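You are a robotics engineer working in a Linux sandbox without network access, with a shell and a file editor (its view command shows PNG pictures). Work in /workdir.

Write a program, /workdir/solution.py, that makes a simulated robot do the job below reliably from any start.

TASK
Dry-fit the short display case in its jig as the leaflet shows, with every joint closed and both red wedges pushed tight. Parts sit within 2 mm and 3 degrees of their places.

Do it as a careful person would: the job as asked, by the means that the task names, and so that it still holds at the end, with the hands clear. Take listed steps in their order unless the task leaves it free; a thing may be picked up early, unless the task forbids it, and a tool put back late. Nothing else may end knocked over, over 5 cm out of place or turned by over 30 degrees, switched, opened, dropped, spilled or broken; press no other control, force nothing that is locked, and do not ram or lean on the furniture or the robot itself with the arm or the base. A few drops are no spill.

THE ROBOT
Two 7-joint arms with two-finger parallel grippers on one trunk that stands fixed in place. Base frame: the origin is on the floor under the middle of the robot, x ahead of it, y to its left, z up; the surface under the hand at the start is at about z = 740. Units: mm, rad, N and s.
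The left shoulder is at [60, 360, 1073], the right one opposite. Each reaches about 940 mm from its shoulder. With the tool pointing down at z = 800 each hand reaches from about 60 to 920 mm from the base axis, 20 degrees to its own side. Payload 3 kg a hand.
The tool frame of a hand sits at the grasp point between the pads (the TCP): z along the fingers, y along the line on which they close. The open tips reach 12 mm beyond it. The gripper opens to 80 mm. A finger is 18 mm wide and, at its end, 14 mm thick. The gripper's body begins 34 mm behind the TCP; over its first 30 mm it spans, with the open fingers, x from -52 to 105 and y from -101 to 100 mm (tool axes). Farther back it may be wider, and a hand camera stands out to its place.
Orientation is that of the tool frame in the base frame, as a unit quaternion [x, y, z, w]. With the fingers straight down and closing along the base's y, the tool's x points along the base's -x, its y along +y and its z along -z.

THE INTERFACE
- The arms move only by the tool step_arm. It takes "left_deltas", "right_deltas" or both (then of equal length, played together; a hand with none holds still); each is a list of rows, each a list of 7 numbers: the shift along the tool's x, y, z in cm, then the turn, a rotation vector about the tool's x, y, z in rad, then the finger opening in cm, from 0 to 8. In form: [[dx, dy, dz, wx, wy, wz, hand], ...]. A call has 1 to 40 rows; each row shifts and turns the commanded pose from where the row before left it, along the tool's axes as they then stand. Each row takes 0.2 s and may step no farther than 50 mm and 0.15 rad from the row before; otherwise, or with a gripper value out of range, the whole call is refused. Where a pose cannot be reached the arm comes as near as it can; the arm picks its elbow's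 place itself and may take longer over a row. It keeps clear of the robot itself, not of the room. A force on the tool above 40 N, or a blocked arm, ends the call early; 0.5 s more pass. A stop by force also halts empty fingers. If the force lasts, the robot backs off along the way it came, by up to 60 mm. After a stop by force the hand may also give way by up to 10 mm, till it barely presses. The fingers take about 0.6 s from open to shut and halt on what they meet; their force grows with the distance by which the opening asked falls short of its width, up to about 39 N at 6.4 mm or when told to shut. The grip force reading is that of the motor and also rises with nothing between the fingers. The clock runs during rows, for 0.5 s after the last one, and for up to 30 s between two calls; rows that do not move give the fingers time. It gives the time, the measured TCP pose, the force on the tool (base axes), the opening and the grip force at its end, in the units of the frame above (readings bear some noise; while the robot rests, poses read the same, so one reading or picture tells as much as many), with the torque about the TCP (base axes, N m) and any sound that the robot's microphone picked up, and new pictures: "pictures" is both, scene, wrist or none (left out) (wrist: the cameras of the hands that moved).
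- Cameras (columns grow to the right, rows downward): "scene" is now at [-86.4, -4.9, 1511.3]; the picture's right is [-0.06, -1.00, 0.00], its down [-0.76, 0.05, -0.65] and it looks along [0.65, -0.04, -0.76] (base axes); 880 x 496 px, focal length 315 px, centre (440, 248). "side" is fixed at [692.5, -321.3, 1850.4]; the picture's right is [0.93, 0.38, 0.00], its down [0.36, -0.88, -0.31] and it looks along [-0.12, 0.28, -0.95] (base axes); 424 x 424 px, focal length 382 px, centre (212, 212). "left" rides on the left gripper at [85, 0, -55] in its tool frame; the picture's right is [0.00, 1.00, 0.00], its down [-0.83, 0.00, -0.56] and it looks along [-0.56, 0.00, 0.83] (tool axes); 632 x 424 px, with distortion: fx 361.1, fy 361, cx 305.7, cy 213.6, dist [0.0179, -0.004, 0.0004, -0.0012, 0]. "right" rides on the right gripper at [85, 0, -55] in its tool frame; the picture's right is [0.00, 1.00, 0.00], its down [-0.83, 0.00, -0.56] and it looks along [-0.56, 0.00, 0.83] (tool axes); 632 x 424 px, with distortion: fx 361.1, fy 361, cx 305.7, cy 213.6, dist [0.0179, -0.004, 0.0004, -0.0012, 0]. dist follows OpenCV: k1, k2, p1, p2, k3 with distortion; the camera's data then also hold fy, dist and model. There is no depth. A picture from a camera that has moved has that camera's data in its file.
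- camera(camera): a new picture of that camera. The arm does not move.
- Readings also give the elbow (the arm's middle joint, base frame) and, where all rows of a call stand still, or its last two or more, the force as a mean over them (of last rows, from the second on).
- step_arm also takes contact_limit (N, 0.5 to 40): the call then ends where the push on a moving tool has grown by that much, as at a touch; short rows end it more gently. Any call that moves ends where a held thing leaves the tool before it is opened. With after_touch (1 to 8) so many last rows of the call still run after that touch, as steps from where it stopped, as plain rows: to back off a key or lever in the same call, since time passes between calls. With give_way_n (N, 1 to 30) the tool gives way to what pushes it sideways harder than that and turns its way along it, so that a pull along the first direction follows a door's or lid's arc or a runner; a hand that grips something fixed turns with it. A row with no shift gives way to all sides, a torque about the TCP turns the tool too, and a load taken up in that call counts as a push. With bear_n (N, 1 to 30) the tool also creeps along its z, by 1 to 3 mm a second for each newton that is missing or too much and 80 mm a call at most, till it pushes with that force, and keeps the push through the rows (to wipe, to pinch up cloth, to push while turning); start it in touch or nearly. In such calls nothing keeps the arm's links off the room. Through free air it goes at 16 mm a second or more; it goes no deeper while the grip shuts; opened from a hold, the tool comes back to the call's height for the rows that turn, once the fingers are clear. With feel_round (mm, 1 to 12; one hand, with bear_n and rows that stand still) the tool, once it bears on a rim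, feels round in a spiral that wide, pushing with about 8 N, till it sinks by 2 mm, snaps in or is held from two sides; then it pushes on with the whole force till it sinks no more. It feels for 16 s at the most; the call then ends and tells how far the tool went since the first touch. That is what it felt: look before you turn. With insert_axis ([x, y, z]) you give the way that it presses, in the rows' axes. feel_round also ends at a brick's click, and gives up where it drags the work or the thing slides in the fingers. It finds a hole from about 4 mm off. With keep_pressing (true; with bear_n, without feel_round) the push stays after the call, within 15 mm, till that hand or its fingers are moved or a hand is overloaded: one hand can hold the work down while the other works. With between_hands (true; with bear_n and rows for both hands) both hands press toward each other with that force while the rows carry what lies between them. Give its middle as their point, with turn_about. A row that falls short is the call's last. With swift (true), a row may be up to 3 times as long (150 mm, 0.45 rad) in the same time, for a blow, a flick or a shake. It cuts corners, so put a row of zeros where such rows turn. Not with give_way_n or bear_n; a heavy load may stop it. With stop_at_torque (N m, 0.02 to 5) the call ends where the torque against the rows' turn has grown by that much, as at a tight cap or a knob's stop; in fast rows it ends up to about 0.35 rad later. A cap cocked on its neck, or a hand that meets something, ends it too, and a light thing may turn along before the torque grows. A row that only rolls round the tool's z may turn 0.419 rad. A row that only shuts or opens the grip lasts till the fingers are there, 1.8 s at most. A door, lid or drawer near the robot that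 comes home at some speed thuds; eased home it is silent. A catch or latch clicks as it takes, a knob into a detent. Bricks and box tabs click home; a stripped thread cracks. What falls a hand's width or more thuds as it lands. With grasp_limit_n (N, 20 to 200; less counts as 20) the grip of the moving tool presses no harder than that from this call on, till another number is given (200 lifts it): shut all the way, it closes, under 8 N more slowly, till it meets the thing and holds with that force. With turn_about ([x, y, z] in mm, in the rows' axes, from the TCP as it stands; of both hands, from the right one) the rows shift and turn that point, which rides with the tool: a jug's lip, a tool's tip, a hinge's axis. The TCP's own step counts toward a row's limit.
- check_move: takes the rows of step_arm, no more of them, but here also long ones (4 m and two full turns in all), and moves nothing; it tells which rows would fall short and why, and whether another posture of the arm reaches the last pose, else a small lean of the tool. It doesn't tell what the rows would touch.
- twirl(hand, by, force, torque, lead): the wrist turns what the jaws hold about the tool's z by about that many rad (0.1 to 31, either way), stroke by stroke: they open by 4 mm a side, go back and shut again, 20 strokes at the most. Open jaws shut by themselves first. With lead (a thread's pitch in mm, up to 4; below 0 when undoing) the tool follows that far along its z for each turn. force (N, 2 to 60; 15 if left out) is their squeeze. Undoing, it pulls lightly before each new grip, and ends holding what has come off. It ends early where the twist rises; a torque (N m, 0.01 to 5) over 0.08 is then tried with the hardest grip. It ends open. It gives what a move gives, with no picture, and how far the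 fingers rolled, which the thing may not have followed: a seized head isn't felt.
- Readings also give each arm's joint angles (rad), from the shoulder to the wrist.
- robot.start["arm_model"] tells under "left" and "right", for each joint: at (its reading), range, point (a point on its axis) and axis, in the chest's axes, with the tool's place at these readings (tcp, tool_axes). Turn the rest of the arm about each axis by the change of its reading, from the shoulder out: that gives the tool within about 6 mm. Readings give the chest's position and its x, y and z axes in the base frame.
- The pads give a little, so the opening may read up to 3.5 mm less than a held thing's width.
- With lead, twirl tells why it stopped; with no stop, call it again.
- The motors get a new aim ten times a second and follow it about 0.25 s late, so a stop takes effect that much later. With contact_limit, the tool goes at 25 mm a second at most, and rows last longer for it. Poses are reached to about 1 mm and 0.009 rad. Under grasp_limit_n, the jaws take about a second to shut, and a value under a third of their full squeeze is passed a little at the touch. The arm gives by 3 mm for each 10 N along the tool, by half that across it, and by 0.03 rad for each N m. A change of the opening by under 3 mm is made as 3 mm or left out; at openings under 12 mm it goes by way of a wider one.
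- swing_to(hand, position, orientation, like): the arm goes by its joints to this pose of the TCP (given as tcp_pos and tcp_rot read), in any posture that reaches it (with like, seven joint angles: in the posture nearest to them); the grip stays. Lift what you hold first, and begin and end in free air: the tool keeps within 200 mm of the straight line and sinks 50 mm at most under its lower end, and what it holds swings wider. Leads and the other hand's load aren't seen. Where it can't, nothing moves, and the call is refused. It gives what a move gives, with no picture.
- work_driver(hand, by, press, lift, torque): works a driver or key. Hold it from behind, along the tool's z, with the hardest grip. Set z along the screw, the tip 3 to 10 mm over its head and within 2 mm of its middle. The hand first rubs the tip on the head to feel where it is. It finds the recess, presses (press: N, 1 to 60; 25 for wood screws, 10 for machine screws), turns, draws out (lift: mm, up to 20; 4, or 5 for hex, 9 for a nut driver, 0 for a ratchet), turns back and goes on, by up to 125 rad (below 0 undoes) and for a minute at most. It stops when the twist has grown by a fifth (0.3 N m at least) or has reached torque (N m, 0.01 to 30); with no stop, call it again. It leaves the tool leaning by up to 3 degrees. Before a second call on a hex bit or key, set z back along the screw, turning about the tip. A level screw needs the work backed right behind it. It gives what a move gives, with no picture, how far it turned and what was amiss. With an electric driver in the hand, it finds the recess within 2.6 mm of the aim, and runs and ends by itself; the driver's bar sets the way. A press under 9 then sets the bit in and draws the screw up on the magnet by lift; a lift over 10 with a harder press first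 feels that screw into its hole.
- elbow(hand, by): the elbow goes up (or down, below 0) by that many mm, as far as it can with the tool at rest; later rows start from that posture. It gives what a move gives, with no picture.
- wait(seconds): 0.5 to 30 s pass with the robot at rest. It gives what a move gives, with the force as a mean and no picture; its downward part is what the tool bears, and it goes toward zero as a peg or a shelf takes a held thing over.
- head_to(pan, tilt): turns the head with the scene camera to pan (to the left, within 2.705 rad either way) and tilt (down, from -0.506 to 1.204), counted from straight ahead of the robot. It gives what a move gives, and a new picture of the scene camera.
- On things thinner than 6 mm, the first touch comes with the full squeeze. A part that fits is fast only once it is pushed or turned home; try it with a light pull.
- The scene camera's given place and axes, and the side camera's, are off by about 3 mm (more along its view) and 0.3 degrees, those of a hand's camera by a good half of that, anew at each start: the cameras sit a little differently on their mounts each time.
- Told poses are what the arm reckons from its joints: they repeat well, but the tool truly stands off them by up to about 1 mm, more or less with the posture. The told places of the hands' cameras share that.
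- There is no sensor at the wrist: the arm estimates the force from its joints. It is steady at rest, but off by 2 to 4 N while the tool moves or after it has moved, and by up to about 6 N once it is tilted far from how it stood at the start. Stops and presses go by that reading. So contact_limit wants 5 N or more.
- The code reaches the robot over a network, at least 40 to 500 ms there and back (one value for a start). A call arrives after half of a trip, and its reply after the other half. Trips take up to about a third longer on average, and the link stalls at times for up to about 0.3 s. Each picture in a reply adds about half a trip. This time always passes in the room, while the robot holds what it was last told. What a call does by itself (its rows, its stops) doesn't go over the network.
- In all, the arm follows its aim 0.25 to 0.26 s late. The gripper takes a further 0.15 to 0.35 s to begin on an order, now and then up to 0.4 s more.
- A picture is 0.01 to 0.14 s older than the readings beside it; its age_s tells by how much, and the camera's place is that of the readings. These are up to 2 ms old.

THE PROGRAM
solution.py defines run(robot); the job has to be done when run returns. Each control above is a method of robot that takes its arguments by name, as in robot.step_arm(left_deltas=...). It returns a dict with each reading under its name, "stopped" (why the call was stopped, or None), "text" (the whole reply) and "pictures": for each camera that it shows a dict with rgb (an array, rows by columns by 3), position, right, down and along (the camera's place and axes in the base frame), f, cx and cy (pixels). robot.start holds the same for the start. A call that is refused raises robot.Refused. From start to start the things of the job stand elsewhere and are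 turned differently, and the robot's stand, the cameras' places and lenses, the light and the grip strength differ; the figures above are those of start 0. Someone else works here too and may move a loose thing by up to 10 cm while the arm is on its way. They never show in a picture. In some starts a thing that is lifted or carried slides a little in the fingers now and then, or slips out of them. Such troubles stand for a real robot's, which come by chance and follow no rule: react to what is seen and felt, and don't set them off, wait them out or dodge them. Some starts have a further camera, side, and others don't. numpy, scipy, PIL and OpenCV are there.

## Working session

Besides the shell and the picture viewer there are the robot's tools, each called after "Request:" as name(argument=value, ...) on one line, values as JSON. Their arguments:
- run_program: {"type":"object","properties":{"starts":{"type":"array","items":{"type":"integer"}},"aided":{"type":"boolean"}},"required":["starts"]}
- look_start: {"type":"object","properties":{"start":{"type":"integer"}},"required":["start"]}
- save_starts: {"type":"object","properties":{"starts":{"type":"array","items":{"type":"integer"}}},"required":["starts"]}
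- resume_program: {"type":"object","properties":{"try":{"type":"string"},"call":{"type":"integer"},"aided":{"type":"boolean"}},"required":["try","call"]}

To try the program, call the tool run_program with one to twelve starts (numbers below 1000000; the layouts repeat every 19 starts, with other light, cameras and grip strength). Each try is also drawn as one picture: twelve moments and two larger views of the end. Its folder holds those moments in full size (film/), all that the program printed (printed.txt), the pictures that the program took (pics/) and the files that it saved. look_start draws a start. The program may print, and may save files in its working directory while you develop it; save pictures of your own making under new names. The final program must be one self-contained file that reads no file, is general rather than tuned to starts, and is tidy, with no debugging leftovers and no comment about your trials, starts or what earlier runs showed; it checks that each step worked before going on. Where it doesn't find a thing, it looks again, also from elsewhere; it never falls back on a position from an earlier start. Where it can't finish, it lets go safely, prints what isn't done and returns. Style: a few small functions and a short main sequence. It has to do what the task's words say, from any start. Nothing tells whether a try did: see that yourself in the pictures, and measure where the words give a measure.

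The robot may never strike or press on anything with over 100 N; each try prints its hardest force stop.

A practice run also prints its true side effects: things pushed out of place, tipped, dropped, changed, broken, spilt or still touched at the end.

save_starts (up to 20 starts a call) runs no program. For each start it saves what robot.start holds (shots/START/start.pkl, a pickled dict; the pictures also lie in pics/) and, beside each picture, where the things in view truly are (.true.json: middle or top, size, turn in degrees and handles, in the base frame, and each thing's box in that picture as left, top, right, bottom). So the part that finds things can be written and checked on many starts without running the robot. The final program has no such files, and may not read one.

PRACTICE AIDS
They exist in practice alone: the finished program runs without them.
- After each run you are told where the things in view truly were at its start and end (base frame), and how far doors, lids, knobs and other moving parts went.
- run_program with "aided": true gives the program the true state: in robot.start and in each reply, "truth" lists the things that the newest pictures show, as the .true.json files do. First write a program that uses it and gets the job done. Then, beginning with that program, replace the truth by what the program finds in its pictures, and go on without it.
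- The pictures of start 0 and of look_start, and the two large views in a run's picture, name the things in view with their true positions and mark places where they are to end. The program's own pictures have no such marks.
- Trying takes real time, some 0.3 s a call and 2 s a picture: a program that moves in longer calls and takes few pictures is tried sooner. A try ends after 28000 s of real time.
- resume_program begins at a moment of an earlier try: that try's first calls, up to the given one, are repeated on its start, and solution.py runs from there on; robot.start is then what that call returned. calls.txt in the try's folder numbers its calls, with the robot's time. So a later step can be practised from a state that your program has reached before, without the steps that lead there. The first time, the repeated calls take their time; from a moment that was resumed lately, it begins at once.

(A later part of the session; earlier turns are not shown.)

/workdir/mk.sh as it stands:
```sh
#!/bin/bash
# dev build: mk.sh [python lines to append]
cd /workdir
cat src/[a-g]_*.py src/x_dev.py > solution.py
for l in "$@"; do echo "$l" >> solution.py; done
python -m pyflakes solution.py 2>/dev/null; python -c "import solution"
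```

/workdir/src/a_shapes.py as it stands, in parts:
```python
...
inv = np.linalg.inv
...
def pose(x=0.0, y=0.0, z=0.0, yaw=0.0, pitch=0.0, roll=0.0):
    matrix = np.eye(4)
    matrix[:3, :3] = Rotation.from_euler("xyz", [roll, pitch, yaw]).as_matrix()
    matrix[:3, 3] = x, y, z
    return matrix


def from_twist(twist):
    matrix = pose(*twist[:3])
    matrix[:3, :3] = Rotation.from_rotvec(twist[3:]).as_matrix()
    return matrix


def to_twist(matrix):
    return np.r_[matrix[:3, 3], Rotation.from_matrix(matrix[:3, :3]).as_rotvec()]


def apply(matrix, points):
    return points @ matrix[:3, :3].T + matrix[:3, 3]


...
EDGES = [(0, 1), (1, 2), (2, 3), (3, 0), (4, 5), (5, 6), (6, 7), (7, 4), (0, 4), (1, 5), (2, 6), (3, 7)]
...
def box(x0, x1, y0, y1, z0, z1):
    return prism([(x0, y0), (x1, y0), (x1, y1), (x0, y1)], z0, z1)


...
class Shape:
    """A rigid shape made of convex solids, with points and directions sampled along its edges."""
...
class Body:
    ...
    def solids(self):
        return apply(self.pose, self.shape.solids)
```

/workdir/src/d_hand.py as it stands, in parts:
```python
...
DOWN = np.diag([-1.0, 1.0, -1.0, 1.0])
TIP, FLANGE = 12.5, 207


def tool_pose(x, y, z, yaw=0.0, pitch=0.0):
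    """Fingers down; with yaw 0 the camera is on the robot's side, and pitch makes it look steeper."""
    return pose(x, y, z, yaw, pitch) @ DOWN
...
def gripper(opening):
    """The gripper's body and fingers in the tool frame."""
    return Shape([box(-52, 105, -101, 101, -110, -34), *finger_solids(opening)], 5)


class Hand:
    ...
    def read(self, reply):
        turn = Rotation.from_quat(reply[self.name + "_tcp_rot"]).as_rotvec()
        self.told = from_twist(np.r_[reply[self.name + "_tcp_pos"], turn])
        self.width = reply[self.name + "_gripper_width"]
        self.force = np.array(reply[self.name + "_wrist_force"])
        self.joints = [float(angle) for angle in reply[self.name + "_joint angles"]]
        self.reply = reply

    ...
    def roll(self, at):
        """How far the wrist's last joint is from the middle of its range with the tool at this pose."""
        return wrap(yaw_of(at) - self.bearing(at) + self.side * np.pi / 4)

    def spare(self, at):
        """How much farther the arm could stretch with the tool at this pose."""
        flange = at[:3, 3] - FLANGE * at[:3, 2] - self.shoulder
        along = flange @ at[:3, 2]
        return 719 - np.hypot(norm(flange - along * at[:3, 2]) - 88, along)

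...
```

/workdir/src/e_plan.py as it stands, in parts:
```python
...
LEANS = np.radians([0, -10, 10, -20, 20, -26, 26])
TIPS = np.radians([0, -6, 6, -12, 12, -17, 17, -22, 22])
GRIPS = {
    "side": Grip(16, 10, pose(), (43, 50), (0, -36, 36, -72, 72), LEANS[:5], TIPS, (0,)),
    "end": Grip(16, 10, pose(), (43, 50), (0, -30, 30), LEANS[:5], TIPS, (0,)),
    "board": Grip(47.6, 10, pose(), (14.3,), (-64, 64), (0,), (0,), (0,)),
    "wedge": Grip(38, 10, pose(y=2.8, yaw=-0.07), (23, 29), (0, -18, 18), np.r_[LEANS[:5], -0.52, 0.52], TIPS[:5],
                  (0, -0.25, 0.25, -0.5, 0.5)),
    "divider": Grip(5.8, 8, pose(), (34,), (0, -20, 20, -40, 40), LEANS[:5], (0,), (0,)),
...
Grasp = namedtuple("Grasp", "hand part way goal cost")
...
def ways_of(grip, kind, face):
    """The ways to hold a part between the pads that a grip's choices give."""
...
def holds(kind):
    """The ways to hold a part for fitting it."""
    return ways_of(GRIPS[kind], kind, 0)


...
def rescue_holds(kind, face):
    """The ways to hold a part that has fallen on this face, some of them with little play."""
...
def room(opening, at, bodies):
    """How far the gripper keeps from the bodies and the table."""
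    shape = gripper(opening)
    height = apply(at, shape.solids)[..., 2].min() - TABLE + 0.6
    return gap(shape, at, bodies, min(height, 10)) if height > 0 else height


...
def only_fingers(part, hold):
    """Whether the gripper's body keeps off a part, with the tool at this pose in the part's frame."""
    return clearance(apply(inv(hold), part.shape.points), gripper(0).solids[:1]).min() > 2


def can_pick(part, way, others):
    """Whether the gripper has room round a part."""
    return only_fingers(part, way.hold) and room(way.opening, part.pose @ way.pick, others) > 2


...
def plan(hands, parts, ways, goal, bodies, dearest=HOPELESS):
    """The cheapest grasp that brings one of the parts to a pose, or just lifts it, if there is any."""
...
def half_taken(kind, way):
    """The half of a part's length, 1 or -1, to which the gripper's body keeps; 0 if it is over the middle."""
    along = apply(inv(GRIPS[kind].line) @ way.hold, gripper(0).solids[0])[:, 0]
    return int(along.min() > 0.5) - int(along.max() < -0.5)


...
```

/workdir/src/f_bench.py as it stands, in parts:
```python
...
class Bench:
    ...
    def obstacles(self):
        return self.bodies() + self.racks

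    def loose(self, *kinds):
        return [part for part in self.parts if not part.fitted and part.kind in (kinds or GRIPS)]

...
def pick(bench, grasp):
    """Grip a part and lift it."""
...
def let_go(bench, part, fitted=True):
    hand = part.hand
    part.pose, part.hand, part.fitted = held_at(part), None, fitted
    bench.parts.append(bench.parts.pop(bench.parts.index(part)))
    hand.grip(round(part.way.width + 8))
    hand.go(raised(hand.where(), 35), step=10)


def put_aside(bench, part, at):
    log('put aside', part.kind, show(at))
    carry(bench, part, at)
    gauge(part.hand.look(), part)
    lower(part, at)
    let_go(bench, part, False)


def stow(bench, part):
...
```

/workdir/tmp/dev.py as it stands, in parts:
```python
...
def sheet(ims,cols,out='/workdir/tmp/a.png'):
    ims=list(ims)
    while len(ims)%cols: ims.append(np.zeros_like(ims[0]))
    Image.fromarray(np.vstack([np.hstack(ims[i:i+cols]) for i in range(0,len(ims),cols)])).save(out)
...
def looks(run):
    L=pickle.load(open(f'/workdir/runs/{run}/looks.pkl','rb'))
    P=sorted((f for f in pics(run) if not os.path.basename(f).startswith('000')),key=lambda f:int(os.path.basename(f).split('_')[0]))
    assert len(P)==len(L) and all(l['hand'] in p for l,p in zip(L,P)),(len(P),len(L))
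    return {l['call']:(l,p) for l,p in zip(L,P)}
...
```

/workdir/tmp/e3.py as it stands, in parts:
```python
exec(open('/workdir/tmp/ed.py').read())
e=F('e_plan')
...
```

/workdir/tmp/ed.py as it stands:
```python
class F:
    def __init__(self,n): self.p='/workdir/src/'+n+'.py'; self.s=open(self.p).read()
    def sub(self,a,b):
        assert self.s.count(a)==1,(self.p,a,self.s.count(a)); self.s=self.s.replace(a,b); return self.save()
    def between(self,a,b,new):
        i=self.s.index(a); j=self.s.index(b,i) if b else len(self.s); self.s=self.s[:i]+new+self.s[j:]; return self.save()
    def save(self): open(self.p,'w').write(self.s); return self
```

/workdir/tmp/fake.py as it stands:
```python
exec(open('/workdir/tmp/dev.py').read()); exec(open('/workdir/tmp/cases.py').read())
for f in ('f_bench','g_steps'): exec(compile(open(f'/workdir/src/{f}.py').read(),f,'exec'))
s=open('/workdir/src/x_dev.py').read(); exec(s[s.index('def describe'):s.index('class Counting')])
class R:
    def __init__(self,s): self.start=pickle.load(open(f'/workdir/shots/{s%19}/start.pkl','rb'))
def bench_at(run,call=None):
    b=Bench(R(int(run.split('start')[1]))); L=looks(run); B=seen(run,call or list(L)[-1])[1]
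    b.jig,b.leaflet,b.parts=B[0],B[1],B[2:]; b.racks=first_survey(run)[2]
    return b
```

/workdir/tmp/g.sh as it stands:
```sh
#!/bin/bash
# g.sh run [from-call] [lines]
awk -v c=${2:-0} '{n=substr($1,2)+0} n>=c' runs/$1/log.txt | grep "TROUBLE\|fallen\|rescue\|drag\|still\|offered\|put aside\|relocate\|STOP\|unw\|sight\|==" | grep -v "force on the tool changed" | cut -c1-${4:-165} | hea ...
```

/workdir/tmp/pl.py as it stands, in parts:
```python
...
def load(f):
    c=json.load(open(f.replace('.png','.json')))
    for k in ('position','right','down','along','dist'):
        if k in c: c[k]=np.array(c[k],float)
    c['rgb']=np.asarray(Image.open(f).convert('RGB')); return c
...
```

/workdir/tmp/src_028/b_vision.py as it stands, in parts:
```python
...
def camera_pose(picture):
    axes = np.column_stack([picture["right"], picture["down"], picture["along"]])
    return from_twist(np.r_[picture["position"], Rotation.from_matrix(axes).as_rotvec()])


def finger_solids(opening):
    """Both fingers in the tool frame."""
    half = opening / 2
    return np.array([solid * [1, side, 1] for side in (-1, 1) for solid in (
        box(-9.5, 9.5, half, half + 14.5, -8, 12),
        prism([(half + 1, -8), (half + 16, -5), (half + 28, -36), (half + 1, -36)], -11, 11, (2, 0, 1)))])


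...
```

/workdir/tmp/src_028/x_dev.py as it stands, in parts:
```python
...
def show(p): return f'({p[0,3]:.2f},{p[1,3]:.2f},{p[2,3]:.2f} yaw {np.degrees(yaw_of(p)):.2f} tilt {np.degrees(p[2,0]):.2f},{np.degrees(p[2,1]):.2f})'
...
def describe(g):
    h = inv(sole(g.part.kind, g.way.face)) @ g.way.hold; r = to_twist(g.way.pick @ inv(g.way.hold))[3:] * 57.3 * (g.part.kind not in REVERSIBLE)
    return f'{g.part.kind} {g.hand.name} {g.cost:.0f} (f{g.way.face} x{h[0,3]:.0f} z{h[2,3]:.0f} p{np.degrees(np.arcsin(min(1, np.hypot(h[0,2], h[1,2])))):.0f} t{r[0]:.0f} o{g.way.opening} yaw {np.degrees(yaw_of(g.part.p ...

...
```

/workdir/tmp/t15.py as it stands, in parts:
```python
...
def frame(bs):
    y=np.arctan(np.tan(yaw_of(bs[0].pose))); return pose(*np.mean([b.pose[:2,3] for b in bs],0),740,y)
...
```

```bash
cd /workdir; tmp/g.sh 032_start59 0 34 175; tail -2 runs/032_start59/log.txt
```

```text
c58 == 8 the right end t = 1161.0
c62 == 9 the near side t = 1165.9
c62 drag side left False 44 (819.23,72.54,748.51 yaw 100.16 tilt 0.05,57.29) [  10.92 -255.77    0.  ] (830.60,250.19,761.56 yaw -177.55 tilt -32.35,-0.00)
c68   dragged [  11.5  -255.39    0.64] [-0.8  3.7  0.5]
c82   still there? side False (830.46,-176.86,748.51 yaw 100.16 tilt 0.05,57.29) 0.92 2.8
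c82 rescue side face 3 -1
c84 sight side right 62 (f3 x-56 z16 p0 t-6 o64 yaw 93) (830.41,-179.29,748.37 yaw -3.59 tilt -0.12,57.30) 0.97 moved [0.03 -0.44 -0.13 0.01 -0.01 -0.12]
c92   offered 0.45 [0.24 -0.42 0.71 -0.47 0.10 0.15]
c98 put aside side (675.34,-167.77,740.00 yaw -179.88 tilt 0.00,0.00)
c99   unwind right [-2.55  0.99  2.28  2.57 -0.7   1.4   0.16] [ 380.4 -519.  1081.7]
c100   unwound [-0.6  -0.61  0.13  2.62  0.08  1.12 -0.53] [ 380.6 -519.9 1079.9] None
c110 sight side right 13 (f0 x0 z43 p0 t0 o26 yaw -180) (675.87,-168.64,740.20 yaw -179.77 tilt 0.04,-0.08) 1.0 moved [-0.11 0.85 0.53 0.02 -0.04 -0.11]
c149 == 10 the wedges t = 1408.3
c151 sight wedge right 11 (f0 x-0 z23 p0 t0 o48 yaw -61) (719.28,-398.41,739.98 yaw 122.66 tilt -0.02,-0.02) 1.0 moved [-1.39 -0.94 0.04 -0.00 0.03 0.24]
c178 == 11 the wedges t = 1488.2
c178 drag wedge right True 242 (909.97,-172.85,739.61 yaw -52.62 tilt -0.02,0.08) [-63.47  -8.22   0.  ] (906.27,-175.07,779.22 yaw 33.37 tilt 32.41,0.03)
c181   dragged [-62.87  -7.63  -5.92] [1.3 0.4 0.6]
c194   still there? wedge False (853.00,-179.76,739.61 yaw -52.62 tilt -0.02,0.08) 0.15 16.9
c207   fallen wedge (909.43,-177.42,739.46 yaw -50.67 tilt 0.14,0.17) 0.86
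c207 relocate wedge right 167 (f0 x-18 z23 p30 t12 o69 yaw 154) to (834.38,-177.42,740.00 yaw -50.67 tilt 0.00,0.00)
c209 sight wedge right 167 (f0 x-18 z23 p30 t12 o69 yaw 154) (909.72,-177.99,740.86 yaw -50.78 tilt 0.01,-0.01) 0.88 moved [0.65 -0.10 0.07 -0.01 -0.01 -0.11]
c214 put aside wedge (834.38,-177.42,740.00 yaw -50.67 tilt 0.00,0.00)
c222 sight wedge right 33 (f0 x-0 z23 p0 t12 o52 yaw 126) (837.47,-178.63,744.42 yaw -50.23 tilt 0.27,0.72) 0.67 moved [2.80 -0.81 -0.75 -0.02 0.04 0.50]
c245 == 12 the dividers t = 1709.8
c248 sight divider left 4 (f0 x0 z34 p0 t0 o14 yaw -2) (536.42,-233.83,749.46 yaw -1.50 tilt 0.02,-0.01) 1.0 moved [0.14 -0.65 0.03 -0.03 -0.01 -0.14]
c268 == 13 the dividers t = 1762.3
c271 sight divider right 5 (f0 x0 z34 p0 t0 o14 yaw -1) (536.12,-263.47,749.61 yaw -1.42 tilt 0.01,0.01) 1.0 moved [0.65 -0.37 0.13 0.01 -0.00 -0.06]
c291 == 14 the dividers t = 1817.6
c293 sight divider right 4 (f0 x0 z34 p0 t0 o14 yaw -1) (534.73,-293.36,749.47 yaw -1.27 tilt -0.01,0.10) 0.92 moved [-0.08 -0.29 0.09 0.12 -0.01 0.12]
c313 == 15 the dividers t = 1872.0
c315 sight divider right 4 (f0 x0 z34 p0 t0 o14 yaw -1) (534.46,-323.45,749.35 yaw -1.41 tilt -0.02,0.00) 1.0 moved [0.12 -0.22 0.08 0.00 0.00 0.03]
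c337 == 16 the dividers t = 1942.4
c339 sight divider right 4 (f0 x0 z34 p0 t0 o14 yaw -1) (533.59,-353.52,749.36 yaw -1.47 tilt -0.02,-0.01) 1.0 moved [0.05 -0.34 0.16 -0.01 -0.01 0.02]
c359 == 17 the dividers t = 1986.5
c425   measured divider (1.00,-106.97,12.40 yaw 0.16 tilt -0.17,0.06) 1.0
c427 ALL DONE
```

```bash
cd /workdir; grep -h -A3 "drag wedge" runs/027_*/log.txt | cut -c1-190 | head; grep -h "sight wedge\|relocate wedge" runs/02[0-6]_start{2,21,40}/log.txt 2>/dev/null | cut -c1-150; echo; grep -h "sight wedge" runs/02[468]_*/log.txt | awk '$5>40' | cut -c1-110 | sort -k5 -n | tail -12; python - <<'E'
import json
for s in range(19):
    T=json.load(open(f'shots/{s}/pics/000_scene.true.json'))['things']
    print(s,[(t['centre'][:2],t['yaw'],round(min(((t['centre'][0]-60)**2+(t['centre'][1]-y)**2)**.5 for y in(360,-360)))) for t in T if 'wedge' in t['name'] and t['centre'][0]>790])
E
```

```text
c39 drag wedge right (910.14,-171.15,739.31 yaw -52.40 tilt -0.02,0.08) [ -60.98 -147.92    0.  ] (906.44,-173.39,778.92 yaw 33.59 tilt 32.42,0.02)
c45   dragged [ -59.74 -147.21   -0.22] [3.2 3.8 6.1]
c58   still there? wedge False (850.40,-318.36,739.31 yaw -52.40 tilt -0.02,0.08) 0.95 3.5
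c58 now ['(718.19,-396.53,739.81 yaw 122.67 tilt -0.00,-0.04)', '(849.59,-319.51,739.08 yaw -54.99 tilt -0.02,0.15)']
--
c39 drag wedge right (910.26,-171.71,739.49 yaw -52.45 tilt -0.03,0.08) [ -61.1  -147.87    0.  ] (906.57,-173.95,779.10 yaw 33.54 tilt 32.41,0.04)
c45   dragged [ -61.27 -147.85   -3.6 ] [-1.   3.3 -1.2]
c58   still there? wedge False (848.99,-319.56,739.49 yaw -52.45 tilt -0.03,0.08) 0.0 12.2
c58   hunted wedge [ 847.49 -178.95  753.06] 5915
c375 sight wedge right 11 (x-0 z23 p0 t0 w0 yaw -61) (718.88,-398.00,740.33 yaw 122.53 tilt -0.01,-0.04) 1.0 moved [-1.01 -0.69 0.06 -0.00 0.03 -0.03]
c401 relocate wedge right 171 (x-18 z23 p30 t12 w29 yaw 152) to (829.94,-172.71,740.00 yaw -52.50 tilt -0.00,0.00)
c403 sight wedge right 171 (x-18 z23 p30 t12 w29 yaw 152) (910.12,-173.61,739.89 yaw -53.02 tilt -0.02,0.07) 0.87 moved [0.82 -0.40 0.13 -0.01 0.00 -0
c442 sight wedge right 11 (f0 x-0 z23 p0 t0 o48 yaw -61) (719.69,-398.14,739.97 yaw 122.58 tilt -0.06,-0.03) 0.95 moved [-1.27 -0.45 0.10 0.00 0.03 0.

c430 sight wedge right 41 (f0 x-0 z29 p0 t6 o49 yaw -89) (686.24,-224.16,739.66 yaw 95.26 tilt 0.17,-0.24) 0.9
c316 sight wedge right 43 (f0 x-0 z23 p0 t0 o55 yaw -171) (665.83,-378.12,739.83 yaw 27.73 tilt -0.04,-0.08) 0
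c498 sight wedge right 43 (f0 x-0 z23 p0 t0 o55 yaw -171) (666.25,-376.42,739.85 yaw 27.74 tilt 0.01,-0.03) 0.
c341 sight wedge right 46 (f0 x18 z29 p0 t6 o49 yaw -152) (658.86,-105.73,739.93 yaw 32.47 tilt -0.00,-0.02) 0
c610 sight wedge right 54 (f0 x-0 z29 p0 t6 o56 yaw -70) (619.15,-307.33,739.96 yaw 99.28 tilt -0.04,-0.08) 1.
c382 sight wedge right 55 (f0 x-18 z29 p0 t0 o55 yaw -80) (389.22,-247.98,740.97 yaw 89.54 tilt -0.06,-0.03) 0
c671 sight wedge right 55 (f0 x-18 z29 p0 t0 o55 yaw -80) (389.61,-247.82,740.41 yaw 89.47 tilt -0.01,-0.01) 0
c353 sight wedge right 59 (f3 x-33 z29 p26 t0 o34 yaw 126) (627.56,-225.63,754.43 yaw -148.34 tilt 7.54,56.80)
c411 sight wedge right 65 (f0 x-18 z23 p0 t6 o67 yaw 124) (618.92,-306.96,739.87 yaw 99.54 tilt -0.01,-0.01) 0
c995 sight wedge right 65 (f2 x33 z21 p26 t0 o48 yaw 96) (782.71,-370.62,763.16 yaw 91.88 tilt -0.03,-0.49) 0.
c1017 sight wedge right 72 (f1 x-33 z30 p26 t6 o36 yaw 16) (790.13,-187.55,762.56 yaw 104.38 tilt -3.68,-57.18
0 []
1 []
2 [([911.0, -172.0], -53.0, 872)]
3 []
4 []
5 [([807.0, -120.0], 72.0, 785)]
6 []
7 []
8 []
9 []
10 []
11 []
12 [([825.0, -157.0], -14.0, 791)]
13 [([832.0, -253.0], 110.0, 779)]
14 [([839.0, -234.0], -98.0, 789)]
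15 []
16 []
17 [([828.0, -277.0], -106.0, 772)]
18 []
```

```bash
cd /workdir; cat > tmp/t35.py <<'E'
exec(open('/workdir/tmp/fake.py').read())
b=bench_at('032_start59',177 if 177 in looks('032_start59') else max(c for c in looks('032_start59') if c<178)) if 0 else bench_at('028_start59',429)
w=max(b.loose('wedge'),key=lambda p:p.pose[0,3]); print(show(w.pose)); h=b.hands[1]
others=[o for o in b.obstacles() if o is not w and not (o.kind=='side' and not o.fitted)]
g=GRIPS['wedge']._replace(heights=(23,29),offsets=(0,-18,18,-28,28),pitches=np.radians([0,20,-20,30,-30,38,-38,45,-45]),tips=TIPS,twists=(0,-.25,.25,-.5,.5))
R=[]
for way in ways_of(g,'wedge',0):
    s=h.spare(w.pose@way.pick)
    if s>5 and way.opening<=80 and abs(h.roll(w.pose@way.pick))<2.7 and (w.pose@way.pick)[2,2]<-.65 and can_pick(w,way,others): R.append((way.cost,s,way))
best=0
for c,s,way in sorted(R,key=lambda r:r[0]):
    if s>best+0.7: best=s; print(round(c),round(s,1),describe(Grasp(h,w,way,None,c)),np.round(to_twist(way.pick@inv(way.hold))[3:]*57.3))
E
python tmp/t35.py; sed -n '/^c207 relocate/,/^c226/p' runs/032_start59/log.txt | cut -c1-150
```

```text
(909.97,-172.85,739.61 yaw -52.62 tilt -0.02,0.08)
c207 relocate wedge right 167 (f0 x-18 z23 p30 t12 o69 yaw 154) to (834.38,-177.42,740.00 yaw -50.67 tilt 0.00,0.00)
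c209 sight wedge right 167 (f0 x-18 z23 p30 t12 o69 yaw 154) (909.72,-177.99,740.86 yaw -50.78 tilt 0.01,-0.01) 0.88 moved [0.65 -0.10 0.07 -0.01 -0.0
c213   gripped 33.9 [-2.  -0.3  3.1] [0.25 -0.44 -0.47 -0.13 0.04 0.26]
c214 put aside wedge (834.38,-177.42,740.00 yaw -50.67 tilt 0.00,0.00)
c216   gauge 0.23 [0.01 0.19 -0.00 -0.03 0.00 0.06] (4.10,3.00,29.47 yaw 176.58 tilt 28.43,-1.96)
c216   slid? 0.59 [3.88 0.06 5.74 0.15 8.96 0.19]
c217   lead True [0.93 1.13 3.68] 0.66 -0.10 -0.09] [-0.8 -0.5  7. ]
c218   lead True [1.93 1.48 7.66] 0.75 -0.31 -0.07] [-3.8 -1.5 12.3]
c222 sight wedge right 33 (f0 x-0 z23 p0 t12 o52 yaw 126) (837.47,-178.63,744.42 yaw -50.23 tilt 0.27,0.72) 0.67 moved [2.80 -0.81 -0.75 -0.02 0.04 0.
c226   gripped 36.8 [ 1.5 -0.9  1.9] [0.31 -0.13 -0.51 -0.16 -0.09 -0.00]
```

```bash
cd /workdir; cat > tmp/t35.py <<'E'
exec(open('/workdir/tmp/fake.py').read())
b=bench_at('028_start59',429)
w=max(b.loose('wedge'),key=lambda p:p.pose[0,3]); print(show(w.pose),'leaflet',show(b.leaflet.pose)); h=b.hands[1]
others=[o for o in b.obstacles() if o is not w and not (o.kind=='side' and not o.fitted)]
g=GRIPS['wedge']._replace(heights=(23,29),offsets=(0,-18,18,-28,28),pitches=np.radians([0,20,-20,30,-30,38,-38,45,-45]),tips=TIPS,twists=(0,-.25,.25,-.5,.5))
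R=[]
for way in ways_of(g,'wedge',0):
    s=h.spare(w.pose@way.pick)
    if s>3 and way.opening<=80 and abs(h.roll(w.pose@way.pick))<2.7 and (w.pose@way.pick)[2,2]<-.65 and only_fingers(w,way.hold): R.append((way.cost,s,way,room(way.opening,w.pose@way.pick,others),room(way.opening,w.pose@way.pick,[])))
print(len(R))
for c,s,way,r,r0 in sorted(R,key=lambda r:-r[3])[:14]:
    print(round(c),round(s,1),round(r,1),round(r0,1),describe(Grasp(h,w,way,None,c)),np.round(to_twist(way.pick@inv(way.hold))[3:]*57.3))
E
python tmp/t35.py; python - <<'E'
from PIL import Image
im=Image.open('/workdir/shots/2/pics/000_scene.png'); im.crop((330,90,630,290)).resize((900,600),Image.LANCZOS).save('/workdir/tmp/a.png')
E
```

```text
(909.97,-172.85,739.61 yaw -52.62 tilt -0.02,0.08) leaflet (873.67,159.90,738.85 yaw -0.07 tilt -0.22,-0.14)
120
117 4.6 1.7 1.7 wedge right 117 (f0 x-0 z23 p30 t12 o69 yaw 152) [12.  2. 29.]
125 5.8 0.6 10 wedge right 125 (f0 x-0 z29 p38 t6 o66 yaw 152) [ 6.  1. 29.]
131 10.8 0.5 0.5 wedge right 131 (f0 x-0 z23 p38 t12 o69 yaw 152) [12.  2. 29.]
108 4.4 0.3 0.3 wedge right 108 (f0 x-0 z23 p30 t17 o61 yaw 138) [17.  1. 14.]
98 3.3 -0.2 0.9 wedge right 98 (f0 x-18 z23 p20 t17 o61 yaw 138) [17.  1. 14.]
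137 10.3 -0.3 7.7 wedge right 137 (f0 x-0 z29 p45 t6 o66 yaw 152) [ 6.  1. 29.]
119 4.1 -0.3 4.8 wedge right 119 (f0 x-0 z23 p38 t6 o67 yaw 152) [ 6.  1. 29.]
122 9.0 -0.5 -0.5 wedge right 122 (f0 x-28 z23 p20 t17 o71 yaw 152) [17.  3. 28.]
118 5.7 -0.5 -0.5 wedge right 118 (f0 x-18 z23 p20 t17 o71 yaw 152) [17.  3. 28.]
125 10.2 -0.8 1.7 wedge right 125 (f0 x-18 z23 p30 t12 o69 yaw 152) [12.  2. 29.]
139 19.1 -1.1 -1.1 wedge right 139 (f0 x-28 z23 p30 t17 o71 yaw 152) [17.  3. 28.]
135 16.1 -1.1 -1.1 wedge right 135 (f0 x-18 z23 p30 t17 o71 yaw 152) [17.  3. 28.]
128 10.3 -1.1 -1.1 wedge right 128 (f0 x-0 z23 p30 t17 o71 yaw 152) [17.  3. 28.]
135 4.2 -1.2 -1.2 wedge right 135 (f0 x18 z23 p30 t17 o71 yaw 152) [17.  3. 28.]
```

```bash
cd /workdir; cat > tmp/t36.py <<'E'
exec(open('/workdir/tmp/dev.py').read())
ims=[]
for s,cam in ((0,'scene'),(0,'side'),(5,'scene'),(9,'side')):
    d=pickle.load(open(f'shots/{s}/start.pkl','rb'))
    if cam not in d['pictures']: continue
    p=d['pictures'][cam]; C=camera_pose(p)
    for h in('left','right'):
        T=from_twist(np.r_[d[h+'_tcp_pos'],Rotation.from_quat(d[h+'_tcp_rot']).as_rotvec()])
        P=lambda x:(lambda l:l[:,:2]/l[:,2:]*p['f']+[p['cx'],p['cy']])(apply(inv(C)@T,x))
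        c=P(np.array([[20,0,-60.]]))[0]; k=4
        M=np.array([[k,0,240-k*c[0]],[0,k,200-k*c[1]]]); im=cv2.warpAffine(np.array(p['rgb']),M,(480,400),flags=cv2.INTER_CUBIC)
        q=P(box(-52,105,-101,101,-64,-34))*k+M[:,2]
        for a,b in EDGES: cv2.line(im,tuple(q[a].astype(int)),tuple(q[b].astype(int)),(255,0,0),1)
        if im.mean()>20: ims.append(im)
sheet(ims[:6],3)
E
python tmp/t36.py
```

```text
(no output)
```

View /workdir/tmp/a.png

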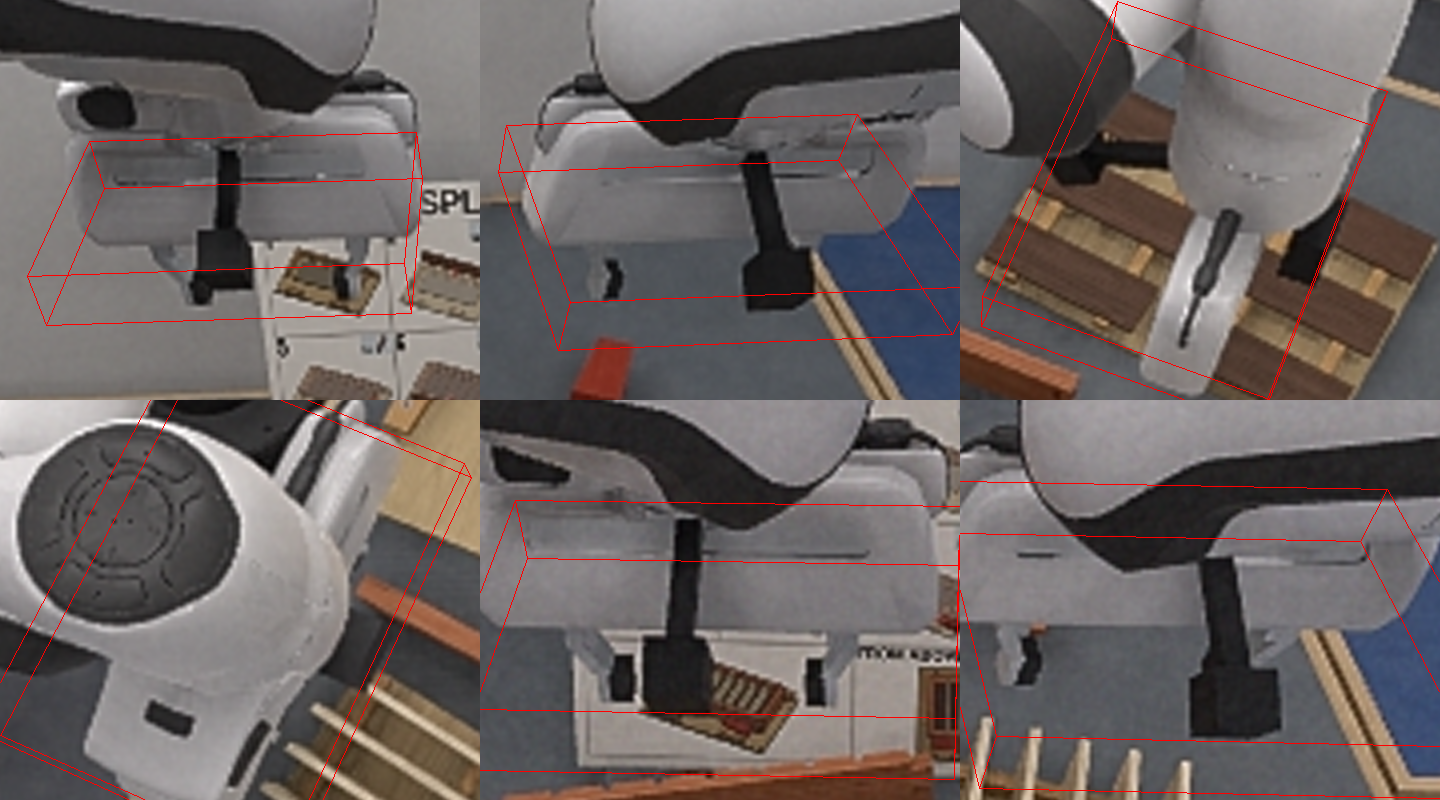

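```bash
cd /workdir; cat > tmp/e4.py <<'E'
exec(open('/workdir/tmp/ed.py').read())
f=F('d_hand')
f.sub('''TIP, FLANGE = 12.5, 207
''','''TIP, FLANGE = 12.5, 207

# The gripper's body, and the camera's bracket across it, in the tool frame.
PALM = np.array([box(-35, 35, -101, 101, -110, -34), box(-52, 105, -27, 27, -110, -34)])
''')
f.sub('''    """The gripper's body and fingers in the tool frame."""
    return Shape([box(-52, 105, -101, 101, -110, -34), *finger_solids(opening)], 5)''','''    return Shape([*PALM, *finger_solids(opening)], 5)''')
f=F('e_plan')
f.sub('gripper(0).solids[:1])','PALM)')
f.sub('gripper(0).solids[0])[:, 0]','PALM)[..., 0]')
f.sub('''(23, 29), (0, -18, 18), np.r_[LEANS[:5], -0.52, 0.52], TIPS[:5],
                  (0, -0.25, 0.25, -0.5, 0.5)),''','''(23, 25, 29), (0, -18, 18),
                  np.r_[LEANS[:5], -0.52, 0.52, -0.62, 0.62], TIPS[:5], (0, -0.25, 0.25, -0.5, 0.5)),''')
f=F('f_bench')
f.sub('''    let_go(bench, part, False)
''','''    let_go(bench, part, False)
    part.pose = at
''')
E
python tmp/e4.py; cat > tmp/t35.py <<'E'
exec(open('/workdir/tmp/fake.py').read())
b=bench_at('028_start59',429); rng=np.random.default_rng(0)
b.parts=[o for o in b.parts if not (o.kind=='side' and not o.fitted)]
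w=max(b.loose('wedge'),key=lambda p:p.pose[0,3]); P=w.pose; Lf=b.leaflet.pose
others=[o for o in b.obstacles() if o is not w]
for k in range(10):
    w.pose=pose(*rng.normal(size=3)*[1.5,1.5,.5])@P@pose(yaw=rng.normal()*.02); b.leaflet.pose=pose(*rng.normal(size=2)*4)@Lf
    t=time.time(); g=plan(b.hands,[w],holds('wedge'),None,b.obstacles())
    print(show(w.pose), g and (describe(g), round(g.hand.spare(w.pose@g.way.pick),1), round(room(g.way.opening,w.pose@g.way.pick,others),1)), round(time.time()-t,1))
print([(k,f,len([w for w in rescue_holds(k,f) if half_taken(k,w)])) for k in GRIPS for f in (0,1)])
E
python tmp/t35.py; cat tmp/t11.py | head -40
```

```text
(910.16,-173.05,739.93 yaw -52.50 tilt -0.02,0.08) ('wedge right 155 (f0 x-0 z25 p36 t12 o69 yaw 152)', np.float64(9.8), np.float64(3.8)) 1.6
(911.93,-171.43,739.26 yaw -54.07 tilt -0.02,0.08) ('wedge right 158 (f0 x-0 z25 p36 t12 o69 yaw 151)', np.float64(6.8), np.float64(3.1)) 0.4
(906.49,-173.18,738.99 yaw -53.46 tilt -0.02,0.08) ('wedge right 147 (f0 x-0 z25 p30 t12 o69 yaw 151)', np.float64(7.9), np.float64(3.0)) 0.4
(910.59,-171.28,739.54 yaw -51.06 tilt -0.02,0.08) ('wedge right 156 (f0 x-0 z25 p36 t12 o69 yaw 154)', np.float64(9.6), np.float64(3.4)) 0.4
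(911.33,-172.71,739.24 yaw -53.68 tilt -0.02,0.08) ('wedge right 157 (f0 x-0 z25 p36 t12 o69 yaw 151)', np.float64(7.9), np.float64(3.1)) 0.4
(908.46,-173.16,739.53 yaw -52.00 tilt -0.02,0.08) ('wedge right 148 (f0 x-0 z25 p30 t12 o69 yaw 153)', np.float64(6.8), np.float64(3.6)) 0.3
(908.99,-173.04,740.00 yaw -50.91 tilt -0.02,0.08) ('wedge right 147 (f0 x-0 z23 p30 t12 o69 yaw 154)', np.float64(6.2), np.float64(2.1)) 0.2
(911.99,-171.67,739.74 yaw -52.98 tilt -0.02,0.08) ('wedge right 154 (f0 x-18 z25 p30 t12 o69 yaw 152)', np.float64(8.2), np.float64(3.8)) 0.3
(912.68,-170.87,739.79 yaw -54.01 tilt -0.02,0.08) ('wedge right 159 (f0 x-0 z25 p36 t12 o69 yaw 151)', np.float64(6.1), np.float64(3.7)) 0.4
(908.04,-172.25,739.82 yaw -51.83 tilt -0.02,0.08) ('wedge right 148 (f0 x-0 z25 p30 t12 o69 yaw 153)', np.float64(7.1), np.float64(3.9)) 0.3
[('side', 0, 288), ('side', 1, 192), ('end', 0, 288), ('end', 1, 192), ('board', 0, 64), ('board', 1, 320), ('wedge', 0, 64), ('wedge', 1, 64), ('divider', 0, 640), ('divider', 1, 48)]
exec(open('/workdir/tmp/dev.py').read())
ims=[]
for a in sys.argv[1:]:
    run,c=a.split(':'); v,B=seen(run,int(c)); ims.append(draw(v,[b for b in B if b.fitted or b.hand] if '+' not in os.environ.get('M','') else B,1 if len(sys.argv)>5 else 1.4))
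sheet(ims,2 if len(ims)<=4 else 3)
```

```bash
cd /workdir; cp -r src tmp/src_033; ./mk.sh "DROPS=dict(side=.4,end=.35,board=.2,wedge=.3,divider=.12); DECAY=.35; TRIES=5"
```

```text
(no output)
```

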